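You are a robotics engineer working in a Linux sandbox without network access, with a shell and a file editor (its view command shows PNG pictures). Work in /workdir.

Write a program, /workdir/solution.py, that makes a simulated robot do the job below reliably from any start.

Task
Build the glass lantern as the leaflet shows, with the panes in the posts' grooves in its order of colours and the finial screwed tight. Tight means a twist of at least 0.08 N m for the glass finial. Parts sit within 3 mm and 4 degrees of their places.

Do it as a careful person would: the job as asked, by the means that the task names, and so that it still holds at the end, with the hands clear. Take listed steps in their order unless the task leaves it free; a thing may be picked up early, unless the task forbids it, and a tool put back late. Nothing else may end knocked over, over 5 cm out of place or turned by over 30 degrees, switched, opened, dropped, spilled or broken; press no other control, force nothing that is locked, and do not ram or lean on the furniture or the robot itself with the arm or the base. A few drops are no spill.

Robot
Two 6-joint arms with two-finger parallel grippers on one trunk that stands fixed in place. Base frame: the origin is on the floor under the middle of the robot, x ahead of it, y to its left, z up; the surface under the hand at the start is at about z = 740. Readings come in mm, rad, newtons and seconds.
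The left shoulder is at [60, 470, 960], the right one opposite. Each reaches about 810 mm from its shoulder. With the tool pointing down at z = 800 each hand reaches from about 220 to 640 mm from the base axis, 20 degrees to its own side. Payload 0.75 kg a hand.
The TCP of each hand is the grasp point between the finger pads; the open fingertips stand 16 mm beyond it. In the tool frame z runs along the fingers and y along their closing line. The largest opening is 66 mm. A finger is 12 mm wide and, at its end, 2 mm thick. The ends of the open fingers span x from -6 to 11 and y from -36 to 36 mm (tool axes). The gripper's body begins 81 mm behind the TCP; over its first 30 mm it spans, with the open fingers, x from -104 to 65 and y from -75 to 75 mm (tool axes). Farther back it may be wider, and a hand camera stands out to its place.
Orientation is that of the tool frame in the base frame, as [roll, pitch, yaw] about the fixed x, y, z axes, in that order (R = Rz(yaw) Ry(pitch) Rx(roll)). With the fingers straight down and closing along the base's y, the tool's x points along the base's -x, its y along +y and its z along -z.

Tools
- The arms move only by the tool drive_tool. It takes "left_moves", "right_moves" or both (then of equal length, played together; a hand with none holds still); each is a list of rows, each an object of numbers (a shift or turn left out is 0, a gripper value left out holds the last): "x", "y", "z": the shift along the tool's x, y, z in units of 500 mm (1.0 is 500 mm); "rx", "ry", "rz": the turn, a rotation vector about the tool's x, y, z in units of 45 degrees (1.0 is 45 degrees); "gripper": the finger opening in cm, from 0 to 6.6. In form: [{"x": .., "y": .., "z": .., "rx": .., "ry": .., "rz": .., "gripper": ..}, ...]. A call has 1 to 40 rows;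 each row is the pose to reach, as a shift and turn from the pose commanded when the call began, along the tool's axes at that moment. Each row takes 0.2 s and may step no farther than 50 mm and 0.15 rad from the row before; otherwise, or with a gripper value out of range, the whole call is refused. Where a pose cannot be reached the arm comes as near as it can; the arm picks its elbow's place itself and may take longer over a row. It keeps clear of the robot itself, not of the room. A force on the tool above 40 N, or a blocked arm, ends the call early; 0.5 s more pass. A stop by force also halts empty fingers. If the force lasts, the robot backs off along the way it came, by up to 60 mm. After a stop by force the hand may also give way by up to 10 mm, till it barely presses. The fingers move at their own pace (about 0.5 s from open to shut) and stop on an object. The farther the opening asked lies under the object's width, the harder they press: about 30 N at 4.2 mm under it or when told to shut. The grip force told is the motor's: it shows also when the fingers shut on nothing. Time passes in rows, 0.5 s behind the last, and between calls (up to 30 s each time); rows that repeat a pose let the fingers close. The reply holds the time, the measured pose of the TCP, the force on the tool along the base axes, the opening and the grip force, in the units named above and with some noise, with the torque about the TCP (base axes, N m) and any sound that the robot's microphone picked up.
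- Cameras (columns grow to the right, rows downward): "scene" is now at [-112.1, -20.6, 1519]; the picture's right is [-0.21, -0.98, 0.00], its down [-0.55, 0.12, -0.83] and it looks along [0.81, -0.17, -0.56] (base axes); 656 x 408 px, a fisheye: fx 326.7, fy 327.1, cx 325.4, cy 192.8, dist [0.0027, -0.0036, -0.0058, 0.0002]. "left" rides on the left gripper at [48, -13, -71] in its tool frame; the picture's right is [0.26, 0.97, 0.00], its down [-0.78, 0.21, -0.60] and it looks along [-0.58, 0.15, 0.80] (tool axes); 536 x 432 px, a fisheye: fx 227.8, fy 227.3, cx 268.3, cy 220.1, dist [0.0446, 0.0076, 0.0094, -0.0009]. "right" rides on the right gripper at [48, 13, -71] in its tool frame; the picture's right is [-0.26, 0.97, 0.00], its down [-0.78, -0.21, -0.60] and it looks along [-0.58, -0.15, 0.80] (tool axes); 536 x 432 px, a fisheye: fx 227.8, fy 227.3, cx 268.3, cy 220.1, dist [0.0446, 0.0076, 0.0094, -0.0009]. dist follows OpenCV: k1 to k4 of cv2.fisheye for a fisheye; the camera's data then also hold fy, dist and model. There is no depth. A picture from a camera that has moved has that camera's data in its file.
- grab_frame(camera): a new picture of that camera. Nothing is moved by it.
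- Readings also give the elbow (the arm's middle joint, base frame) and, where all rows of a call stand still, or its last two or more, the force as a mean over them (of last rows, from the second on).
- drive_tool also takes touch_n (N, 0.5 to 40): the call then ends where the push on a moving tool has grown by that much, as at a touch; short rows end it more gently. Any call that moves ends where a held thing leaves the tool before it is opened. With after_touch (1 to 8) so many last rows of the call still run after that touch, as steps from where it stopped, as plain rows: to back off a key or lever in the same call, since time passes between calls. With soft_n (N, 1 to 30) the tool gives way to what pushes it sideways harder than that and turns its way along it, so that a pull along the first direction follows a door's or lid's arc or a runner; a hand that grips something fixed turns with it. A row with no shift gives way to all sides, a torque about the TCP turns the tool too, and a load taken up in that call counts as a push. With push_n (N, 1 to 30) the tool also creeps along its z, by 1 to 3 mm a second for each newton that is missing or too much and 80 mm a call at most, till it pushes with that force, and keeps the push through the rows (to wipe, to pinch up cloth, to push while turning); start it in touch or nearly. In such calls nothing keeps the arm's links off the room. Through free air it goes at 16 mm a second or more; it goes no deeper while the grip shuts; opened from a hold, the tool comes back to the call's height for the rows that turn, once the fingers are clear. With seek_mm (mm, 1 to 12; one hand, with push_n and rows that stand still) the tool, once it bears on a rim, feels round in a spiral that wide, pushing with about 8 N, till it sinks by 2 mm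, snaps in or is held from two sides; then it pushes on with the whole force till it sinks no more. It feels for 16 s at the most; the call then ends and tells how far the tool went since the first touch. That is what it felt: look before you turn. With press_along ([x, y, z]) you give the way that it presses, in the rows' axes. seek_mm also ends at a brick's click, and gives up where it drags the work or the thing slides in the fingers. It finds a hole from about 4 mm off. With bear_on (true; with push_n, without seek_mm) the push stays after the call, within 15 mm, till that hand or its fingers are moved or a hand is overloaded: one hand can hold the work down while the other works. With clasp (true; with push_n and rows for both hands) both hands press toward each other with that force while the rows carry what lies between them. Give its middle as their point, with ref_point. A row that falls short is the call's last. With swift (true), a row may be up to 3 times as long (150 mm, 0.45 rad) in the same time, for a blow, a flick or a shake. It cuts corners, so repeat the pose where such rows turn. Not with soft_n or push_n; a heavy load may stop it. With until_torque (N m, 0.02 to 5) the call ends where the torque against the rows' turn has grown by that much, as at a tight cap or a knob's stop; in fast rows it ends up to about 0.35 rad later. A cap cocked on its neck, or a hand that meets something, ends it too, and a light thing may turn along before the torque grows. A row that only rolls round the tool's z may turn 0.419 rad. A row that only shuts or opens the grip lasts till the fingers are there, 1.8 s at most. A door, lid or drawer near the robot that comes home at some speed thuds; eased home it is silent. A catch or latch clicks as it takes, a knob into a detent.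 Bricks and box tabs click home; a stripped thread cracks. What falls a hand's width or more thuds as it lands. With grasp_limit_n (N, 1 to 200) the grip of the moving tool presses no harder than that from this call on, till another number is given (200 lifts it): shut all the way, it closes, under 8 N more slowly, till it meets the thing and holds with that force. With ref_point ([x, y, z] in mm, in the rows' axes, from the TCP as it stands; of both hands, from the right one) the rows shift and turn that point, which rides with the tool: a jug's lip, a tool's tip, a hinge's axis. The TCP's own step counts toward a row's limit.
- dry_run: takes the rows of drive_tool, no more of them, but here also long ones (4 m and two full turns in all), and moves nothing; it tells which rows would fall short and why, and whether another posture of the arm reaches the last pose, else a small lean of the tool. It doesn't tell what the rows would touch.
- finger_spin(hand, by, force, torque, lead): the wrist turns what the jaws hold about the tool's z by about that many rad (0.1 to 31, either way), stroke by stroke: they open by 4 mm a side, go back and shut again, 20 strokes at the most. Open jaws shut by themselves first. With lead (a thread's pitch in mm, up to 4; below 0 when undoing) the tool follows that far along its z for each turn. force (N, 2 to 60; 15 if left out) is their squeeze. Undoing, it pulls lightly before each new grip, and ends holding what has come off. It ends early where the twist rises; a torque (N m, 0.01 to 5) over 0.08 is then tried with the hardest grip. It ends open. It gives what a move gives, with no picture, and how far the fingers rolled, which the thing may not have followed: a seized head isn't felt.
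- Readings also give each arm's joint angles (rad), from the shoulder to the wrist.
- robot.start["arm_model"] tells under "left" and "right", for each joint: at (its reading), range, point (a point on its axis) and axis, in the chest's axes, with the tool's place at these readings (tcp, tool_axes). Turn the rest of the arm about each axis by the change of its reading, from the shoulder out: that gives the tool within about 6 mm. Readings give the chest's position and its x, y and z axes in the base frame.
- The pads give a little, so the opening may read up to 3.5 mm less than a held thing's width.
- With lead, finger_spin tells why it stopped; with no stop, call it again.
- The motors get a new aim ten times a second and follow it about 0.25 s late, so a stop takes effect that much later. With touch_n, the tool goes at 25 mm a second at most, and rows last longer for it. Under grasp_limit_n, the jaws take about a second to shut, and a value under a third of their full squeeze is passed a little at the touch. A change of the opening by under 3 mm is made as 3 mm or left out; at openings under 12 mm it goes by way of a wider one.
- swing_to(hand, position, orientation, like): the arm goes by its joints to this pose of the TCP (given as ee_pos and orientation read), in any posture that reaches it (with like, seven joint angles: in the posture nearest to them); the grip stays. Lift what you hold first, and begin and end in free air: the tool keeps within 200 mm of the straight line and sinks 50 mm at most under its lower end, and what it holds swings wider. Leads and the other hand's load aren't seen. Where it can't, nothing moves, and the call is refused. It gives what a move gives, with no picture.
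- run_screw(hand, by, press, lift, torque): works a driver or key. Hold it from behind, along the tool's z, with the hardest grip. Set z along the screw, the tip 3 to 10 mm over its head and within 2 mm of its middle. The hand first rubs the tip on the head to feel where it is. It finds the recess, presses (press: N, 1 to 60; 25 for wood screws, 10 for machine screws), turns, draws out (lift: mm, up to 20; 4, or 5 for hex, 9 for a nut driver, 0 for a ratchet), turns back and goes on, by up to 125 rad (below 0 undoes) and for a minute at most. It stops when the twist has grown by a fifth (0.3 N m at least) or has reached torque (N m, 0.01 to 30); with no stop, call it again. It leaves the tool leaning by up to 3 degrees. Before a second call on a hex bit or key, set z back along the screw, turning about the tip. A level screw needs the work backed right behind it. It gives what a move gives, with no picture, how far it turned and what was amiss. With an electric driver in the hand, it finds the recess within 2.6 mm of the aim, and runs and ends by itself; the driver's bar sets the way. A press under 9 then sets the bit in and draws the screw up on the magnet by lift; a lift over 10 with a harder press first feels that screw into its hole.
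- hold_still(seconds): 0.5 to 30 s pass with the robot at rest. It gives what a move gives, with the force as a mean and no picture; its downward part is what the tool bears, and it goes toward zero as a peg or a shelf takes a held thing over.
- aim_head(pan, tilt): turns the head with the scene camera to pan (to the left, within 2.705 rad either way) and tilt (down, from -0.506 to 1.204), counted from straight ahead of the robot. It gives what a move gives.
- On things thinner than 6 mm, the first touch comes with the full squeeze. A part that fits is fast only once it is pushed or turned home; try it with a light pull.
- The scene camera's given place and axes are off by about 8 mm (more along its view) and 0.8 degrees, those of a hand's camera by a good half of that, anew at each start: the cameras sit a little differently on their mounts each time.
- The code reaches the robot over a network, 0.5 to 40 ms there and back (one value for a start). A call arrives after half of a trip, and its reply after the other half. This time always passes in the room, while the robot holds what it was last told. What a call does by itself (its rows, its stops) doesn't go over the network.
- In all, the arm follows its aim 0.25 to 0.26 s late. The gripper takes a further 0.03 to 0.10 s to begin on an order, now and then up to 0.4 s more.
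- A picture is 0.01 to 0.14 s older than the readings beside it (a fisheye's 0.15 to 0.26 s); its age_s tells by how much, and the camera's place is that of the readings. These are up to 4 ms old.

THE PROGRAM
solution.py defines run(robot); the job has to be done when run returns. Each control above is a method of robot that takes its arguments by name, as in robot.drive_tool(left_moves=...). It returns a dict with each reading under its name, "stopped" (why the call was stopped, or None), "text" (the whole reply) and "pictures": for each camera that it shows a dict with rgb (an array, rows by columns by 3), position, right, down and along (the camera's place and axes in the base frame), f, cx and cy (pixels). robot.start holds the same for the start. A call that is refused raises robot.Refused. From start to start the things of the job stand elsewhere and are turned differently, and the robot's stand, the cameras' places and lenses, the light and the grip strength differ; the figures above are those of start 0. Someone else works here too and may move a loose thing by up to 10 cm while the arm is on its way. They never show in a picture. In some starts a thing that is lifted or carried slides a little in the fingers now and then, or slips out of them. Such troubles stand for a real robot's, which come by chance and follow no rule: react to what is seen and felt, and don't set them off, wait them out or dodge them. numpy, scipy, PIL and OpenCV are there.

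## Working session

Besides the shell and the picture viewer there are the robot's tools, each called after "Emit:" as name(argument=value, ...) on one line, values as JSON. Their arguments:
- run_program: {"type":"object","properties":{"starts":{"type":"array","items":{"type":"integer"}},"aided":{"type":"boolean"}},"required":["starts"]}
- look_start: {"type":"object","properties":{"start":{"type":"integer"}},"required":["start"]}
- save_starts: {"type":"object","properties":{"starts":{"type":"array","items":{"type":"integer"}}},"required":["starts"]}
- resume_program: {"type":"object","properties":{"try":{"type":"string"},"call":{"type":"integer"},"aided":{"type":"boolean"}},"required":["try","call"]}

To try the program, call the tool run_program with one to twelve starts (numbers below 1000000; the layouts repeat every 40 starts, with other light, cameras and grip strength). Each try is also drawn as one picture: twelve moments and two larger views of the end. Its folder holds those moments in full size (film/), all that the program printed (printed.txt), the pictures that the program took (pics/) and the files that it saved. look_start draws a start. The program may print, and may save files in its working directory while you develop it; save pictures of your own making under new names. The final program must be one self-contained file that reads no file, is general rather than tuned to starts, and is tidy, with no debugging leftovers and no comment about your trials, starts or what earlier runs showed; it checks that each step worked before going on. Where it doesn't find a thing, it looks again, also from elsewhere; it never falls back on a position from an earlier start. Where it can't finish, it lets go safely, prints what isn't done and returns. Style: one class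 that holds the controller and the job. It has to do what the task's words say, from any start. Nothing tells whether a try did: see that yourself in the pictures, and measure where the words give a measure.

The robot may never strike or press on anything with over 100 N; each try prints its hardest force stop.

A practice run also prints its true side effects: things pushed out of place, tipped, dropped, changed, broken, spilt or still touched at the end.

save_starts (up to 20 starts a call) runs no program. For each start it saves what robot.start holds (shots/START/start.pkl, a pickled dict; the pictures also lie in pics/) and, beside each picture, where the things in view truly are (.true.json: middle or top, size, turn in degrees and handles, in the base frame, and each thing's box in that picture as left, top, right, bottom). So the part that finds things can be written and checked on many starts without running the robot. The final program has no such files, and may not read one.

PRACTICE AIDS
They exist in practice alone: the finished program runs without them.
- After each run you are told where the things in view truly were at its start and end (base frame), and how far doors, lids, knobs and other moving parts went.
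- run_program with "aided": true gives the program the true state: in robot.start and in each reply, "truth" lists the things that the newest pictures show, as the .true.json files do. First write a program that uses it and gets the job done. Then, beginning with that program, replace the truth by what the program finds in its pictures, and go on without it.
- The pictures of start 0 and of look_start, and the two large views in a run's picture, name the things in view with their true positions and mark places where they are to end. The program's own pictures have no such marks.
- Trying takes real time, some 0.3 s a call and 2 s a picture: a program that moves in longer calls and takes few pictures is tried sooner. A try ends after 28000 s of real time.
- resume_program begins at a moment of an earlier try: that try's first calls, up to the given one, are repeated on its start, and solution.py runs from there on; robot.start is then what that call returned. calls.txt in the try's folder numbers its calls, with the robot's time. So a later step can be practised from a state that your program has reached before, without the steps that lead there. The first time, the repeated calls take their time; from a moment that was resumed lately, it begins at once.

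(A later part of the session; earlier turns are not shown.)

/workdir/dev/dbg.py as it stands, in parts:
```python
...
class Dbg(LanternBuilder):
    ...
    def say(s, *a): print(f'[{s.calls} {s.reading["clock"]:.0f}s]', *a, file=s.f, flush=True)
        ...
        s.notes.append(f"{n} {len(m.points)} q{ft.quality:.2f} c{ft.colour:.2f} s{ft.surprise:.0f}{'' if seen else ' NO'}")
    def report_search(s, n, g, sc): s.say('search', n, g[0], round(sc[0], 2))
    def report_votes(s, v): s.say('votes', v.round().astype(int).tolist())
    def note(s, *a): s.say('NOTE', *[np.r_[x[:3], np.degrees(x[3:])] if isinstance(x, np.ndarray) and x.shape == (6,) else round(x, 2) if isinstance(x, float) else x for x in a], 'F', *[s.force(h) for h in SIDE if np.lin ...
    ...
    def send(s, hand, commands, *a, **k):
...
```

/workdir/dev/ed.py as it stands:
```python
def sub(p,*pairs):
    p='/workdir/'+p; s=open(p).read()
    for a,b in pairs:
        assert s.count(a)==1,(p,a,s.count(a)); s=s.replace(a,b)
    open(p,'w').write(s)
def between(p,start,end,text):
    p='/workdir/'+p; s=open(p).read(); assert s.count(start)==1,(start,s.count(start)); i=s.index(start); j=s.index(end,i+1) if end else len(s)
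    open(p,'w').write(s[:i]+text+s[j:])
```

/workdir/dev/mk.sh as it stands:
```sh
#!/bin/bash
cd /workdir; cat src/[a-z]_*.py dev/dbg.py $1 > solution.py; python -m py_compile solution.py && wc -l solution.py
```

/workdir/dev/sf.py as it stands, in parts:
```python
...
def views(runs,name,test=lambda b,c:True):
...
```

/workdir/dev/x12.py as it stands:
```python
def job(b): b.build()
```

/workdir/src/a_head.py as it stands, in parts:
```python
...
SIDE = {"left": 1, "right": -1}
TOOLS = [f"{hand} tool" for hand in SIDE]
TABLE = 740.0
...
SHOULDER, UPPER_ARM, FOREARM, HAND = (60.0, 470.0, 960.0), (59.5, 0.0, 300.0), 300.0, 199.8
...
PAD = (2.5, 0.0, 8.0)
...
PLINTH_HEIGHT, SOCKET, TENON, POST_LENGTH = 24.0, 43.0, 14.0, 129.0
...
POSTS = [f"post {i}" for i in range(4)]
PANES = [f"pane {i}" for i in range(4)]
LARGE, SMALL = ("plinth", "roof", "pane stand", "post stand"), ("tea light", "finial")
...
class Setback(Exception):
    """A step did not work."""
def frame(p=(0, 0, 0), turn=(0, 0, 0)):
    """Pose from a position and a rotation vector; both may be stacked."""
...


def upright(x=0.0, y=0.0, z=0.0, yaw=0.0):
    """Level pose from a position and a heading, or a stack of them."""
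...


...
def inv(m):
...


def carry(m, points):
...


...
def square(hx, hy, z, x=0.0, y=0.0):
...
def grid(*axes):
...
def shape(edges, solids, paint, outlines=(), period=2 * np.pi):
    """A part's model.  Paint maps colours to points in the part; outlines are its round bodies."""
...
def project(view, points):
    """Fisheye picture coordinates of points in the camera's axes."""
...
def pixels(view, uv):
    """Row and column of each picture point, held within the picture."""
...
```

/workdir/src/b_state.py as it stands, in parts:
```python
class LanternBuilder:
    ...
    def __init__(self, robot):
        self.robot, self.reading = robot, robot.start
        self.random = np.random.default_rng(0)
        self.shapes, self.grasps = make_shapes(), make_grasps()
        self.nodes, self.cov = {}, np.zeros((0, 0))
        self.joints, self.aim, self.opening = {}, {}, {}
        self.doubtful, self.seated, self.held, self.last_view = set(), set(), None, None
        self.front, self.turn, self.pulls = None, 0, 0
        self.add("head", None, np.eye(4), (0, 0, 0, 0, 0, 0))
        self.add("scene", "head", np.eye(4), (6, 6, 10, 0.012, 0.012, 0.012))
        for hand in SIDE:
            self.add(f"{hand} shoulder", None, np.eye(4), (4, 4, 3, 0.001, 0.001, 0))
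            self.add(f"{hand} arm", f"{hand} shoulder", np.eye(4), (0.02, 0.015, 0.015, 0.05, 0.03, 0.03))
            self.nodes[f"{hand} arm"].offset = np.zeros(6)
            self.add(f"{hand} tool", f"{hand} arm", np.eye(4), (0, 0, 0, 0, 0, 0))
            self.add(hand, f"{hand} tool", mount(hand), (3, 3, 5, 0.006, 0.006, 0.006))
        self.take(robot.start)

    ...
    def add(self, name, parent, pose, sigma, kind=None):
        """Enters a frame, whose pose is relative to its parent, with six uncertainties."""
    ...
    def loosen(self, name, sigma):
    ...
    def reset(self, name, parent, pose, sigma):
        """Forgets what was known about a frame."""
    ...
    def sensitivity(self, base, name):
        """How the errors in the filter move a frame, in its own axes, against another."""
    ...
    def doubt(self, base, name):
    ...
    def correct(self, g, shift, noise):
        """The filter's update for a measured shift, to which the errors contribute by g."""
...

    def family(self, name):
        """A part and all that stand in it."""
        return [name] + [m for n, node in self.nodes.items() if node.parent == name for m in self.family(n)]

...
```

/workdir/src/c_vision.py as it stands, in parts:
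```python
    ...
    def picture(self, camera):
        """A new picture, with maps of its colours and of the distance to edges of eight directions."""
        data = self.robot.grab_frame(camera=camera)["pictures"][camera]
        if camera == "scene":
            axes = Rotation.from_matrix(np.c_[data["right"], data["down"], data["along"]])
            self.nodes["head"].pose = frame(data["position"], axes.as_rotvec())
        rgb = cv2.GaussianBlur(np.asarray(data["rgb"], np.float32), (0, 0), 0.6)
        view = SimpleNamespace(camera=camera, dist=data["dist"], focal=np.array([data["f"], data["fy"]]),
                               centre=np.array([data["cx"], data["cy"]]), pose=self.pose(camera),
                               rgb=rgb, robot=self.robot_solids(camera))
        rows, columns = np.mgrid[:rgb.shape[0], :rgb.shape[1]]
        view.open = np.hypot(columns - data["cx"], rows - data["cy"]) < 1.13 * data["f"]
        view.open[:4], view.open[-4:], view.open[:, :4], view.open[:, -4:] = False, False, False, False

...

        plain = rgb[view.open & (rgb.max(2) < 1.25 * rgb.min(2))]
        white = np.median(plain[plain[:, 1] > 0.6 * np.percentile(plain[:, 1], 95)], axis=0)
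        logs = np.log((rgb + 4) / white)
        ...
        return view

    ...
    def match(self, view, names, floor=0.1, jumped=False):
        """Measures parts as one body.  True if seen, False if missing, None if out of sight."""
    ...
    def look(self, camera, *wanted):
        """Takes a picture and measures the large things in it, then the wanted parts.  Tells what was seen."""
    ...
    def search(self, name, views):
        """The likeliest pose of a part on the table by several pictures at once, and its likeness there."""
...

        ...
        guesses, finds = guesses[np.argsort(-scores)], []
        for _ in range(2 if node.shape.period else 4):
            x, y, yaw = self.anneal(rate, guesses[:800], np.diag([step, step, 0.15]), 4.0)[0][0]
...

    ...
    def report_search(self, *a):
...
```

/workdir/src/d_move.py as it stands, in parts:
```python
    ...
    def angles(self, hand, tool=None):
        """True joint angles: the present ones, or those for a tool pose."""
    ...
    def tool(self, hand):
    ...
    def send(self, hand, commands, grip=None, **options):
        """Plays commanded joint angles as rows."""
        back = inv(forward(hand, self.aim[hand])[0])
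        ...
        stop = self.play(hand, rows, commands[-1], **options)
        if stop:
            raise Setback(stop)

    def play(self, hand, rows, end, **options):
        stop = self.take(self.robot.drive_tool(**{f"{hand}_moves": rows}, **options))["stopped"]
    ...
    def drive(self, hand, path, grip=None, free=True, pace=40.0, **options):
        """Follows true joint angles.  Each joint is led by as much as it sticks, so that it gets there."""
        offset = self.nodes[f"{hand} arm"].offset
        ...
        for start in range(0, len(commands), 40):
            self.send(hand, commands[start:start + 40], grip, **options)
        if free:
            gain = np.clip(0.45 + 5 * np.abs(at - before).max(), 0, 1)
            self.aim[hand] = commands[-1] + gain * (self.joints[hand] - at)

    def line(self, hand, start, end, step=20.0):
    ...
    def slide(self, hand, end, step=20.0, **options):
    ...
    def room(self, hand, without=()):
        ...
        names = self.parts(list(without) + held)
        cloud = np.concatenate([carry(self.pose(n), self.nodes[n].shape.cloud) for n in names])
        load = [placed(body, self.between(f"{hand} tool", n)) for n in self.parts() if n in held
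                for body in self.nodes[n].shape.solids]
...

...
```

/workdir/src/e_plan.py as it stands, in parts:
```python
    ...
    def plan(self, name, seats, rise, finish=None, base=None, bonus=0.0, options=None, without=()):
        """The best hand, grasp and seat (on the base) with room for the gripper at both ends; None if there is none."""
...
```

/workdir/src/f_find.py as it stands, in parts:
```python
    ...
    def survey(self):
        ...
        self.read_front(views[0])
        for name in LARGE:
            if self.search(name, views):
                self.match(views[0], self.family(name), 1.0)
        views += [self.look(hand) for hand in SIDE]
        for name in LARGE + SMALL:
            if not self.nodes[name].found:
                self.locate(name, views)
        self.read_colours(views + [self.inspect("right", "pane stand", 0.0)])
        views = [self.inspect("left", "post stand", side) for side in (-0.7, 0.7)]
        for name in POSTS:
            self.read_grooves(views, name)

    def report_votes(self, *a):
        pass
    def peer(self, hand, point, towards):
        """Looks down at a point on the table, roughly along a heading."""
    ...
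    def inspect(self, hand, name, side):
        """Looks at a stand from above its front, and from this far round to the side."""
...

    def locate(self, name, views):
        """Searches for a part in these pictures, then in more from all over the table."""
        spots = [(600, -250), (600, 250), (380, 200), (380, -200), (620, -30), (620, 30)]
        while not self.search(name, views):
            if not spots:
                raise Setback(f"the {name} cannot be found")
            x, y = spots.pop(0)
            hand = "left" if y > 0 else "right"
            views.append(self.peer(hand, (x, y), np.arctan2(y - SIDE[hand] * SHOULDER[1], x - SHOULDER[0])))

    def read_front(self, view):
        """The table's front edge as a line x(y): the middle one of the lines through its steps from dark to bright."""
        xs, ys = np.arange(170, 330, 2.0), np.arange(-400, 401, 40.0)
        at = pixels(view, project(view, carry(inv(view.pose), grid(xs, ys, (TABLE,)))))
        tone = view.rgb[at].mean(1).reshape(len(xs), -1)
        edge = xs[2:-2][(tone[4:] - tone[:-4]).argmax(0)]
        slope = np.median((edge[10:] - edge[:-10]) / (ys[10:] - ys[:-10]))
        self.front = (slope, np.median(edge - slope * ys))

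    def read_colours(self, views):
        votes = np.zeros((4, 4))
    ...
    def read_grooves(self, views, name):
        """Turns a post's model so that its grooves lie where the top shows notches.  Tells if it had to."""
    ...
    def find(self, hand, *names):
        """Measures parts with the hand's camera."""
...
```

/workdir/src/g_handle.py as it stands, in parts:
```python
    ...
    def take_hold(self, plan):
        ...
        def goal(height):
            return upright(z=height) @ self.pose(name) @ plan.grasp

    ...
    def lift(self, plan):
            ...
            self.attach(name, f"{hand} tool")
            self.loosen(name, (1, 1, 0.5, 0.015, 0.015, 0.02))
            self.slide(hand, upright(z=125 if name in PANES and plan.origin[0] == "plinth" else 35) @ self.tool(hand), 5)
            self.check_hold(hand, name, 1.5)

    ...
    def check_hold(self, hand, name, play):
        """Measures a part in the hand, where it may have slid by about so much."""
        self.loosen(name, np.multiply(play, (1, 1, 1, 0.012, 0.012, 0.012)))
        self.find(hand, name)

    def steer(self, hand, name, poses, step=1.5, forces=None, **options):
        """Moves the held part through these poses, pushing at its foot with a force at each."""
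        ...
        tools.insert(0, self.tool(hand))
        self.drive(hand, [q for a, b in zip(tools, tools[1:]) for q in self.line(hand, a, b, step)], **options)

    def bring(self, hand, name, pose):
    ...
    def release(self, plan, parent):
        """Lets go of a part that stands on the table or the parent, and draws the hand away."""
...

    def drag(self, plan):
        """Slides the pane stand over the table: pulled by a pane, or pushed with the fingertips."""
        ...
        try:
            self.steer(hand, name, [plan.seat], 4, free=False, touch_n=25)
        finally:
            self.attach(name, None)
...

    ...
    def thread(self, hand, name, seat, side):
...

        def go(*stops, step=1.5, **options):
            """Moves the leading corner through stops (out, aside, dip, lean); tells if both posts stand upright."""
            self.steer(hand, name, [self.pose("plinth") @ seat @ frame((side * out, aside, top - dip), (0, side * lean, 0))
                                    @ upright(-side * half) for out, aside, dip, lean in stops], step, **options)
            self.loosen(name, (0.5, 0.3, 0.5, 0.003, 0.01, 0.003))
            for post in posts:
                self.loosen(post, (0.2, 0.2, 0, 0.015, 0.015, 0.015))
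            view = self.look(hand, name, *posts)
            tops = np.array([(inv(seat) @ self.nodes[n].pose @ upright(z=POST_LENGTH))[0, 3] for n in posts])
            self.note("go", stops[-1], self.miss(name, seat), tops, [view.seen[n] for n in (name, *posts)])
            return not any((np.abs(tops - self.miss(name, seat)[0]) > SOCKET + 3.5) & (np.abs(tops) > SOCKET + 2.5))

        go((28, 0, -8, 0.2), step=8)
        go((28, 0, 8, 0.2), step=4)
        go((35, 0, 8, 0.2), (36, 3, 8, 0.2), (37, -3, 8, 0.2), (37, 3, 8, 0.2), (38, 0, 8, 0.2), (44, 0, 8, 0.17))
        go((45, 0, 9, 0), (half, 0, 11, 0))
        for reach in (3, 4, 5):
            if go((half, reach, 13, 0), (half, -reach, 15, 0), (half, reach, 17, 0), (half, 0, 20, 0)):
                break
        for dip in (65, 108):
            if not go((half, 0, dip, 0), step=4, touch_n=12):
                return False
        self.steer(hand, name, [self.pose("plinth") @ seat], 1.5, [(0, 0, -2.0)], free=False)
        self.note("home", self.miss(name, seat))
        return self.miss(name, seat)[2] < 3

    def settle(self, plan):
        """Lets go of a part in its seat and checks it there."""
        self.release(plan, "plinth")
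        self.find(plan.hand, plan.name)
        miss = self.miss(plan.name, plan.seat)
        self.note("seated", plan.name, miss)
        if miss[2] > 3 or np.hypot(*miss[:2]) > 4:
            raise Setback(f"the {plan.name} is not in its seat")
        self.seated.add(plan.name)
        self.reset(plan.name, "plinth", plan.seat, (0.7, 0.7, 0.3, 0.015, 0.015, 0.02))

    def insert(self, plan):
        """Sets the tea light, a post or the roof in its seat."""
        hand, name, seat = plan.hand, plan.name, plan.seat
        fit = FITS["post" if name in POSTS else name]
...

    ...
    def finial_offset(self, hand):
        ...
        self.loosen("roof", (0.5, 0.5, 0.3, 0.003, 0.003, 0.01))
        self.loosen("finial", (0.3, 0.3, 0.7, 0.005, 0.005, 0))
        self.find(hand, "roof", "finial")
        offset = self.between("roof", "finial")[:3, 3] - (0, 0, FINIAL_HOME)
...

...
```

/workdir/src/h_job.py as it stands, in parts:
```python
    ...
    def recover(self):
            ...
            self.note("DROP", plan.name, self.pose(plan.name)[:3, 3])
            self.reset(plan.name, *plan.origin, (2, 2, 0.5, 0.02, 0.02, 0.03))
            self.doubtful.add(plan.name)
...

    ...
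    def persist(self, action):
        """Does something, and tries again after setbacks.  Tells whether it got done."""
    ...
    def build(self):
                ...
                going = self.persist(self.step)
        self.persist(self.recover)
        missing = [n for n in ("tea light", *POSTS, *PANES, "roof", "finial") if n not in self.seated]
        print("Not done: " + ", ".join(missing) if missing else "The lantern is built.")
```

```bash
cd /workdir/dev; cat > /tmp/e2.py <<'EOF'
from ed import *
sub('src/c_vision.py',
('''        plain = rgb[view.open & (rgb.max(2) < 1.25 * rgb.min(2))]
''','''        if camera not in self.casts:
            top = grid(np.arange(270, 650, 10), np.arange(-450, 451, 10), (TABLE,))
            at = pixels(view, project(view, carry(inv(view.pose), top)))
            tones = rgb[at][view.open[at]]
            self.casts[camera] = np.median(tones[tones[:, 2] >= np.median(tones[:, 2])], axis=0)
        even = rgb / self.casts[camera]
        plain = rgb[view.open & (even.max(2) < 1.15 * even.min(2))]
'''),
('for _ in range(2 if node.shape.period else 4):','for _ in range(1 if node.shape.period else 4):'))
sub('src/b_state.py',
('self.joints, self.aim, self.opening = {}, {}, {}','self.joints, self.aim, self.opening, self.casts = {}, {}, {}, {}'),
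('''    def family(self, name):''','''    def slacken(self, name, play):
        """Allows for a part having slid by about so much.  In a hand it stays midway between the pads, and square to them."""
        node = self.nodes[name]
        self.loosen(name, np.multiply(play, (1, 1, 1, 0.012, 0.012, 0.012)))
        if node.parent in TOOLS:
            closing, middle = node.pose[1, :3], carry(inv(node.pose), np.array([PAD])) * (0, 0, 1)
            face = np.cross((0, 0, 1), closing.round())
            slopes = np.array([np.r_[closing, np.cross(middle[0], closing)], np.r_[0, 0, 0, np.cross(face, closing)]])
            self.correct(slopes @ self.sensitivity(node.parent, name), [-carry(node.pose, middle)[0, 1], -face @ closing],
                         np.diag(np.square((0.3, 0.009 if name in POSTS + PANES else 1e3))))

    def family(self, name):'''))
sub('src/d_move.py',
('''        """Plays commanded joint angles as rows."""''','''        """Plays commanded joint angles as rows.  Tells if they ended at a touch that was waited for."""'''),
('''        if stop:
            raise Setback(stop)

    def play''','''        if stop and not ("touch_n" in options and "left the tool" not in stop):
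            raise Setback(stop)
        return bool(stop)

    def play'''),
('''            self.send(hand, commands[start:start + 40], grip, **options)
        if free:
            gain = np.clip(0.45 + 5 * np.abs(at - before).max(), 0, 1)
            self.aim[hand] = commands[-1] + gain * (self.joints[hand] - at)
''','''            if self.send(hand, commands[start:start + 40], grip, **options):
                return False
        if free:
            gain = np.clip(0.45 + 5 * np.abs(at - before).max(), 0, 1)
            self.aim[hand] = commands[-1] + gain * (self.joints[hand] - at)
        return True
'''),
('''        """Follows true joint angles.  Each joint is led by as much as it sticks, so that it gets there."""''',
'''        """Follows true joint angles, leading each joint by as much as it sticks.  Tells if no touch ended that."""'''),
('''        cloud = np.concatenate([carry(self.pose(n), self.nodes[n].shape.cloud) for n in names])
        load''','''        cloud = np.concatenate([np.zeros((1, 3))] + [carry(self.pose(n), self.nodes[n].shape.cloud) for n in names])
        load'''))
sub('src/g_handle.py',
('''            self.loosen(name, (1, 1, 0.5, 0.015, 0.015, 0.02))
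            self.slide''','''            self.slacken(name, 1.0)
            self.slide'''),
('''        self.loosen(name, np.multiply(play, (1, 1, 1, 0.012, 0.012, 0.012)))
        self.find(hand, name)

    def steer''','''        self.slacken(name, play)
        self.find(hand, name)

    def steer'''),
('''        self.drive(hand, [q for a, b''','''        return self.drive(hand, [q for a, b'''),
('''        self.loosen(name, np.multiply(play, (1, 1, 1, 0.012, 0.012, 0.012)))
        if name == "roof":''','''        self.slacken(name, play)
        if name == "roof":'''),
('''            self.steer(hand, name, [plan.seat], 4, free=False, touch_n=25)
''','''            if not self.steer(hand, name, [plan.seat], 4, free=False, touch_n=25):
                raise Setback("the pane stand does not slide")
'''),
('''        self.loosen("finial", (0.3, 0.3, 0.7, 0.005, 0.005, 0))
''','''        self.slacken("finial", (0.3, 0.3, 0.7, 0.4, 0.4, 0))
'''))
between('src/g_handle.py','        def go(*stops','    def insert(self','''        def go(*stops, step=1.5, **options):
            """Moves the leading corner through stops (out, aside, dip, lean); tells how far the posts are spread."""
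            self.steer(hand, name, [self.pose("plinth") @ seat @ frame((side * out, aside, top - dip), (0, side * lean, 0))
                                    @ upright(-side * half) for out, aside, dip, lean in stops], step, **options)
            self.slacken(name, (0.5, 0.3, 0.5, 0.25, 0.8, 0.25))
            for post in posts:
                self.loosen(post, (0.2, 0.2, 0, 0.015, 0.015, 0.015))
            view = self.look(hand, name, *posts)
            tops = np.array([(inv(seat) @ self.nodes[n].pose @ upright(z=POST_LENGTH))[0, 3] for n in posts])
            self.note("go", stops[-1], self.miss(name, seat), tops, [view.seen[n] for n in (name, *posts)])
            return np.ptp(tops) - 2 * SOCKET

        go((28, 0, -8, 0.2), step=8)
        go((28, 0, 8, 0.2), step=4)
        go((35, 0, 8, 0.2), (36, 3, 8, 0.2), (37, -3, 8, 0.2), (37, 3, 8, 0.2), (38, 0, 8, 0.2), (44, 0, 8, 0.17))
        go((45, 0, 9, 0), (half, 0, 11, 0))
        for reach in (3, 4, 5):
            if go((half, reach, 13, 0), (half, -reach, 15, 0), (half, reach, 17, 0), (half, 0, 20, 0)) < 3.3:
                break
        if go((half, 0, 65, 0), step=4, touch_n=12) > 6 or self.miss(name, seat)[2] > 65:
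            return False
        go((half, 0, 108, 0), step=4, touch_n=12)
        if self.miss(name, seat)[2] > 20:
            return False
        self.steer(hand, name, [self.pose("plinth") @ seat], 1.5, [(0, 0, -2.0)], free=False, touch_n=12)
        self.note("home", self.miss(name, seat))
        return True

    def settle(self, plan):
        """Lets go of a part in its seat and checks it there, from farther back if the fingers hide it."""
        hand, name = plan.hand, plan.name
        self.release(plan, "plinth")
        if not self.look(hand, name).seen[name]:
            self.slacken(name, (1, 1, 4, 1, 1, 1))
            self.slide(hand, upright(z=15) @ self.tool(hand) @ upright(z=-45))
            self.find(hand, name)
        miss = self.miss(name, plan.seat)
        self.note("seated", name, miss)
        if miss[2] > 3 or np.hypot(*miss[:2]) > 4 or np.hypot(*miss[3:5]) > 0.06:
            raise Setback(f"the {name} is not in its seat")
        self.seated.add(name)
        self.reset(name, "plinth", plan.seat, (0.7, 0.7, 0.3, 0.015, 0.015, 0.02))

''')
between('src/f_find.py','        for name in LARGE:\n            if self.search','    def report_votes','''        for name in LARGE:
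            self.locate(name, views)
            self.match(views[0], self.family(name), 1.0)
        views += [self.look(hand) for hand in SIDE]
        views.append(self.inspect("right", "pane stand", 0.0))
        self.read_colours(views)
        views += [self.inspect("left", "post stand", side) for side in (-0.7, 0.7)]
        for name in POSTS:
            self.read_grooves(views[-2:], name)
        for name in SMALL:
            self.locate(name, views)

''')
between('src/f_find.py','    def locate(self','    def read_front','''    def locate(self, name, views):
        """Searches for a part in these pictures, then in more from all over the table, till the find is beyond doubt."""
        node, peered = self.nodes[name], []
        spots = [self.pose(name)[:2, 3]] * node.found + [(640, -170), (600, -320), (380, -200), (600, 200), (380, 200)]
        while True:
            pose, likeness = self.search(name, views)
            if likeness > (1.2 if name in LARGE else 1.33) or not spots:
                break
            fresh = likeness > 1.1 and all(np.linalg.norm(pose[:2, 3] - spot) > 40 for spot in peered)
            x, y = pose[:2, 3] if fresh else spots.pop(0)
            hand = "left" if y > 0 else "right"
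            peered.append((x, y))
            views.append(self.peer(hand, (x, y), np.arctan2(y - SIDE[hand] * SHOULDER[1], x - SHOULDER[0])))
        if likeness < 1.1:
            raise Setback(f"the {name} cannot be found")
        self.reset(name, None, pose, (12, 12, 0.2, 0.001, 0.001, 0.06 * bool(node.shape.period)))
        for member in self.family(name):
            self.nodes[member].found = True

''')
sub('dev/dbg.py',("def report_search(s, n, g, sc): s.say('search', n, g[0], round(sc[0], 2))","def report_search(s, n, g, sc): s.say('search', n, *[f'({m[0,3]:.0f},{m[1,3]:.0f},{m[2,3]:.0f}) {l:.2f}' for m, l in zip(g, sc)])"))
EOF
PYTHONPATH=. python /tmp/e2.py; cd ..; dev/mk.sh "dev/xc.py dev/x12.py"; grep -h "touch_n" runs/*/dbg.txt | grep -v "} None" | cut -c1-260 | head
```

```text
1734 solution.py
```

```bash
cd /workdir/dev; cat > /tmp/e3.py <<'EOF'
from ed import *
sub('src/g_handle.py',
('''        hand, name = plan.hand, plan.name
        if not self.held:
            plan.origin = self.nodes[name].parent, self.nodes[name].pose
            self.held = plan
''','''        hand, name, node = plan.hand, plan.name, self.nodes[plan.name]
        if not self.held:
            height = 125 if name in PANES and node.parent == "plinth" else 35
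            if node.parent != "plinth":
                node.origin = node.parent, node.pose
            self.held = plan
'''),
('''upright(z=125 if name in PANES and plan.origin[0] == "plinth" else 35)''','upright(z=height)'),
('''    def drag(self, plan):''','''    def put_back(self):
        """Returns the part in the hand, if any, to where it came from."""
        if plan := self.held:
            parent, pose = self.nodes[plan.name].origin
            self.bring(plan.hand, plan.name, upright(z=30) @ self.pose(parent) @ pose)
            self.steer(plan.hand, plan.name, [self.pose(parent) @ pose], 3, free=False, touch_n=8)
            self.release(plan, parent)

    def drag(self, plan):'''))
sub('src/h_job.py',
('*plan.origin,','*self.nodes[plan.name].origin,'),
('''        self.persist(self.recover)
''','''        self.persist(self.put_back)
        self.persist(self.recover)
'''))
EOF
PYTHONPATH=. python /tmp/e3.py; cd ..; dev/mk.sh "dev/xc.py dev/x12.py"; cp solution.py tmp/sol_027.py; (nohup sh -c 'for i in $(seq 1 200); do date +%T; top -b -n 1 -w 160 -c | head -14 | tail -8; sleep 60; done' > tmp/top.log 2>&1 &) ; echo
```

```text
1745 solution.py
```

Emit:
run_program(starts=[241,242,246,250,256,269], aided=true)

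```text
start 241: the program ran to its end; ended at 678 s after 397 calls; force stops 0; side effects: none; picture: runs/027_start241/film.png
truly, at the start (base frame, mm): lantern plinth middle [452.0, 86.0, 755.0], turned -6.0 degrees; grooved corner post middle [563.0, 426.0, 812.0], turned -98.0 degrees; grooved corner post middle [555.0, 372.0, 812.0], turned -98.0 degrees; grooved corner post middle [547.0, 318.0, 812.0], turned -8.0 degrees; grooved corner post middle [539.0, 263.0, 812.0], turned 172.0 degrees; teal lantern pane middle [411.0, -72.0, 802.0], turned -67.0 degrees; yellow lantern pane middle [337.0, -103.0, 802.0], turned -67.0 degrees; red lantern pane middle [451.0, -176.0, 802.0], turned -67.0 degrees; blue lantern pane middle [380.0, -206.0, 802.0], turned -67.0 degrees; battery tea light middle [303.0, 153.0, 759.0], turned -163.0 degrees; lantern roof middle [388.0, 283.0, 765.0], turned 48.0 degrees; glass finial middle [573.0, 79.0, 754.0], turned -50.0 degrees; pane stand middle [394.0, -139.0, 753.0], turned -67.0 degrees; post stand middle [551.0, 345.0, 751.0], turned -98.0 degrees
truly, at the end (base frame, mm): lantern plinth middle [319.0, 48.0, 755.0], turned 21.0 degrees; grooved corner post middle [294.0, -7.0, 814.0], turned 21.0 degrees; grooved corner post middle [375.0, 24.0, 814.0], turned 110.0 degrees; grooved corner post middle [344.0, 104.0, 814.0], turned -161.0 degrees; grooved corner post middle [264.0, 73.0, 814.0], turned -71.0 degrees; yellow lantern pane middle [304.0, 89.0, 820.0], turned 21.0 degrees; red lantern pane middle [279.0, 33.0, 820.0], turned -70.0 degrees; blue lantern pane middle [334.0, 8.0, 820.0], turned 21.0 degrees; lantern roof middle [319.0, 48.0, 896.0], turned 20.0 degrees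; glass finial middle [319.0, 48.0, 929.0], turned 48.0 degrees; post stand middle [550.0, 345.0, 751.0], turned -98.0 degrees
The lantern is built.

start 242: the program ran to its end; ended at 914 s after 532 calls; force stops 0; side effects: none; picture: runs/027_start242/film.png
truly, at the start (base frame, mm): lantern plinth middle [377.0, 79.0, 755.0], turned -120.0 degrees; grooved corner post middle [515.0, 436.0, 812.0], turned -83.0 degrees; grooved corner post middle [522.0, 382.0, 812.0], turned -83.0 degrees; grooved corner post middle [529.0, 327.0, 812.0], turned 7.0 degrees; grooved corner post middle [536.0, 273.0, 812.0], turned -173.0 degrees; teal lantern pane middle [639.0, 17.0, 802.0], turned -99.0 degrees; yellow lantern pane middle [560.0, 29.0, 802.0], turned -99.0 degrees; red lantern pane middle [619.0, -93.0, 802.0], turned -99.0 degrees; blue lantern pane middle [543.0, -82.0, 802.0], turned -99.0 degrees; battery tea light middle [346.0, -50.0, 759.0], turned 67.0 degrees; lantern roof middle [402.0, 363.0, 765.0], turned -89.0 degrees; glass finial middle [706.0, -188.0, 754.0], turned -139.0 degrees; post stand middle [526.0, 355.0, 751.0], turned -83.0 degrees; pane stand middle [590.0, -32.0, 753.0], turned -99.0 degrees
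truly, at the end (base frame, mm): lantern plinth middle [350.0, -13.0, 755.0], turned -89.0 degrees; grooved corner post middle [393.0, -56.0, 814.0], turned 89.0 degrees; grooved corner post middle [392.0, 30.0, 814.0], turned 180.0 degrees; grooved corner post middle [307.0, -57.0, 814.0], turned -1.0 degrees; grooved corner post middle [306.0, 29.0, 814.0], turned -91.0 degrees; teal lantern pane middle [350.0, 29.0, 820.0], turned -180.0 degrees; yellow lantern pane middle [307.0, -14.0, 820.0], turned -90.0 degrees; red lantern pane middle [350.0, -57.0, 820.0], turned -179.0 degrees; lantern roof middle [349.0, -13.0, 896.0], turned -91.0 degrees; glass finial middle [349.0, -13.0, 929.0], turned 68.0 degrees; post stand middle [524.0, 355.0, 751.0], turned -83.0 degrees
Setback: the pane stand is not seen where it should be
The lantern is built.

start 246: the program ran to its end; ended at 777 s after 448 calls; force stops 0; side effects: none; picture: runs/027_start246/film.png
truly, at the start (base frame, mm): lantern plinth middle [487.0, 9.0, 755.0], turned 178.0 degrees; grooved corner post middle [518.0, 333.0, 812.0], turned -114.0 degrees; grooved corner post middle [496.0, 283.0, 812.0], turned -114.0 degrees; grooved corner post middle [473.0, 232.0, 812.0], turned -24.0 degrees; grooved corner post middle [451.0, 182.0, 812.0], turned 156.0 degrees; teal lantern pane middle [435.0, -129.0, 802.0], turned -89.0 degrees; yellow lantern pane middle [355.0, -130.0, 802.0], turned -89.0 degrees; red lantern pane middle [435.0, -241.0, 802.0], turned -89.0 degrees; blue lantern pane middle [358.0, -242.0, 802.0], turned -89.0 degrees; battery tea light middle [616.0, -139.0, 759.0], turned 0.0 degrees; lantern roof middle [306.0, 144.0, 765.0], turned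 -100.0 degrees; glass finial middle [274.0, -72.0, 754.0], turned 113.0 degrees; pane stand middle [395.0, -186.0, 753.0], turned -89.0 degrees; post stand middle [485.0, 258.0, 751.0], turned -114.0 degrees; lantern leaflet middle [704.0, 131.0, 873.0], turned -97.0 degrees
truly, at the end (base frame, mm): lantern plinth middle [312.0, 24.0, 755.0], turned -160.0 degrees; grooved corner post middle [256.0, 49.0, 814.0], turned -71.0 degrees; grooved corner post middle [367.0, -1.0, 814.0], turned 110.0 degrees; grooved corner post middle [337.0, 79.0, 814.0], turned -161.0 degrees; grooved corner post middle [286.0, -32.0, 814.0], turned 20.0 degrees; teal lantern pane middle [326.0, -17.0, 820.0], turned -160.0 degrees; red lantern pane middle [297.0, 64.0, 820.0], turned -160.0 degrees; blue lantern pane middle [272.0, 8.0, 820.0], turned -70.0 degrees; lantern roof middle [312.0, 24.0, 896.0], turned -71.0 degrees; glass finial middle [312.0, 24.0, 929.0], turned -141.0 degrees; pane stand middle [395.0, -186.0, 753.0], turned -89.0 degrees; post stand middle [483.0, 258.0, 751.0], turned -113.0 degrees
The lantern is built.

start 250: the program ran to its end; ended at 765 s after 455 calls; force stops 0; side effects: none; picture: runs/027_start250/film.png
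truly, at the start (base frame, mm): lantern plinth middle [514.0, -34.0, 755.0], turned 125.0 degrees; grooved corner post middle [503.0, 278.0, 812.0], turned -72.0 degrees; grooved corner post middle [520.0, 225.0, 812.0], turned -72.0 degrees; grooved corner post middle [538.0, 173.0, 812.0], turned 18.0 degrees; grooved corner post middle [555.0, 121.0, 812.0], turned -162.0 degrees; teal lantern pane middle [547.0, -214.0, 802.0], turned -94.0 degrees; yellow lantern pane middle [467.0, -208.0, 802.0], turned -94.0 degrees; red lantern pane middle [536.0, -326.0, 802.0], turned -94.0 degrees; blue lantern pane middle [459.0, -320.0, 802.0], turned -94.0 degrees; battery tea light middle [313.0, -59.0, 759.0], turned 116.0 degrees; lantern roof middle [345.0, 83.0, 765.0], turned -95.0 degrees; glass finial middle [334.0, -171.0, 754.0], turned 60.0 degrees; pane stand middle [501.0, -267.0, 753.0], turned -94.0 degrees
truly, at the end (base frame, mm): lantern plinth middle [295.0, -66.0, 755.0], turned 90.0 degrees; grooved corner post middle [339.0, -23.0, 814.0], turned 179.0 degrees; grooved corner post middle [253.0, -22.0, 814.0], turned -92.0 degrees; grooved corner post middle [252.0, -108.0, 814.0], turned -2.0 degrees; grooved corner post middle [338.0, -109.0, 814.0], turned 89.0 degrees; teal lantern pane middle [295.0, -109.0, 820.0], turned 179.0 degrees; red lantern pane middle [296.0, -23.0, 820.0], turned 179.0 degrees; blue lantern pane middle [252.0, -65.0, 820.0], turned -91.0 degrees; lantern roof middle [296.0, -66.0, 896.0], turned -91.0 degrees; glass finial middle [296.0, -66.0, 929.0], turned -79.0 degrees; pane stand middle [501.0, -267.0, 753.0], turned -94.0 degrees
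Setback: the finial is not seen where it should be
The lantern is built.

start 256: the program ran to its end; ended at 761 s after 457 calls; force stops 0; side effects: none; picture: runs/027_start256/film.png
truly, at the start (base frame, mm): lantern plinth middle [365.0, -19.0, 755.0], turned 89.0 degrees; grooved corner post middle [627.0, 301.0, 812.0], turned -116.0 degrees; grooved corner post middle [603.0, 252.0, 812.0], turned -116.0 degrees; grooved corner post middle [578.0, 203.0, 812.0], turned -26.0 degrees; grooved corner post middle [554.0, 153.0, 812.0], turned 154.0 degrees; teal lantern pane middle [579.0, -121.0, 802.0], turned -85.0 degrees; yellow lantern pane middle [499.0, -128.0, 802.0], turned -85.0 degrees; red lantern pane middle [585.0, -233.0, 802.0], turned -85.0 degrees; blue lantern pane middle [509.0, -240.0, 802.0], turned -85.0 degrees; battery tea light middle [667.0, -189.0, 759.0], turned 117.0 degrees; lantern roof middle [385.0, 251.0, 765.0], turned -108.0 degrees; glass finial middle [637.0, 24.0, 754.0], turned -80.0 degrees; pane stand middle [542.0, -181.0, 753.0], turned -85.0 degrees
truly, at the end (base frame, mm): lantern plinth middle [367.0, 32.0, 755.0], turned 100.0 degrees; grooved corner post middle [317.0, 67.0, 814.0], turned -82.0 degrees; grooved corner post middle [402.0, 82.0, 814.0], turned -172.0 degrees; grooved corner post middle [332.0, -17.0, 814.0], turned 9.0 degrees; grooved corner post middle [417.0, -3.0, 814.0], turned 99.0 degrees; teal lantern pane middle [373.0, -10.0, 820.0], turned -171.0 degrees; red lantern pane middle [359.0, 74.0, 820.0], turned -171.0 degrees; blue lantern pane middle [324.0, 24.0, 820.0], turned -81.0 degrees; lantern roof middle [367.0, 32.0, 896.0], turned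 -81.0 degrees; glass finial middle [367.0, 32.0, 929.0], turned 141.0 degrees
The lantern is built.

start 269: the program ran to its end; ended at 866 s after 514 calls; force stops 0; side effects: none; picture: runs/027_start269/film.png
truly, at the start (base frame, mm): lantern plinth middle [383.0, 65.0, 755.0], turned -108.0 degrees; grooved corner post middle [588.0, 375.0, 812.0], turned -81.0 degrees; grooved corner post middle [597.0, 320.0, 812.0], turned -81.0 degrees; grooved corner post middle [606.0, 266.0, 812.0], turned 9.0 degrees; grooved corner post middle [615.0, 212.0, 812.0], turned -171.0 degrees; teal lantern pane middle [595.0, -33.0, 802.0], turned -91.0 degrees; yellow lantern pane middle [515.0, -33.0, 802.0], turned -91.0 degrees; red lantern pane middle [590.0, -145.0, 802.0], turned -91.0 degrees; blue lantern pane middle [514.0, -145.0, 802.0], turned -91.0 degrees; battery tea light middle [437.0, -173.0, 759.0], turned 58.0 degrees; lantern roof middle [394.0, 338.0, 765.0], turned 55.0 degrees; glass finial middle [547.0, 58.0, 754.0], turned 126.0 degrees; post stand middle [602.0, 293.0, 751.0], turned -81.0 degrees; pane stand middle [552.0, -89.0, 753.0], turned -91.0 degrees
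truly, at the end (base frame, mm): lantern plinth middle [354.0, -48.0, 755.0], turned -179.0 degrees; grooved corner post middle [310.0, -6.0, 815.0], turned -91.0 degrees; grooved corner post middle [396.0, -5.0, 815.0], turned 179.0 degrees; grooved corner post middle [311.0, -92.0, 814.0], turned 0.0 degrees; grooved corner post middle [397.0, -91.0, 815.0], turned 90.0 degrees; teal lantern pane middle [353.0, -5.0, 820.0], turned -179.0 degrees; yellow lantern pane middle [311.0, -49.0, 820.0], turned -90.0 degrees; red lantern pane middle [354.0, -91.0, 820.0], turned -179.0 degrees; lantern roof middle [353.0, -49.0, 896.0], turned 90.0 degrees; glass finial middle [353.0, -49.0, 929.0], turned -49.0 degrees
Setback: the grooves of post 0 face another way
Setback: the grooves of post 0 face another way
Setback: the grooves of post 0 face another way
Setback: the grooves of post 0 face another way
Setback: the pane 1 is not in its seat
The lantern is built.
```

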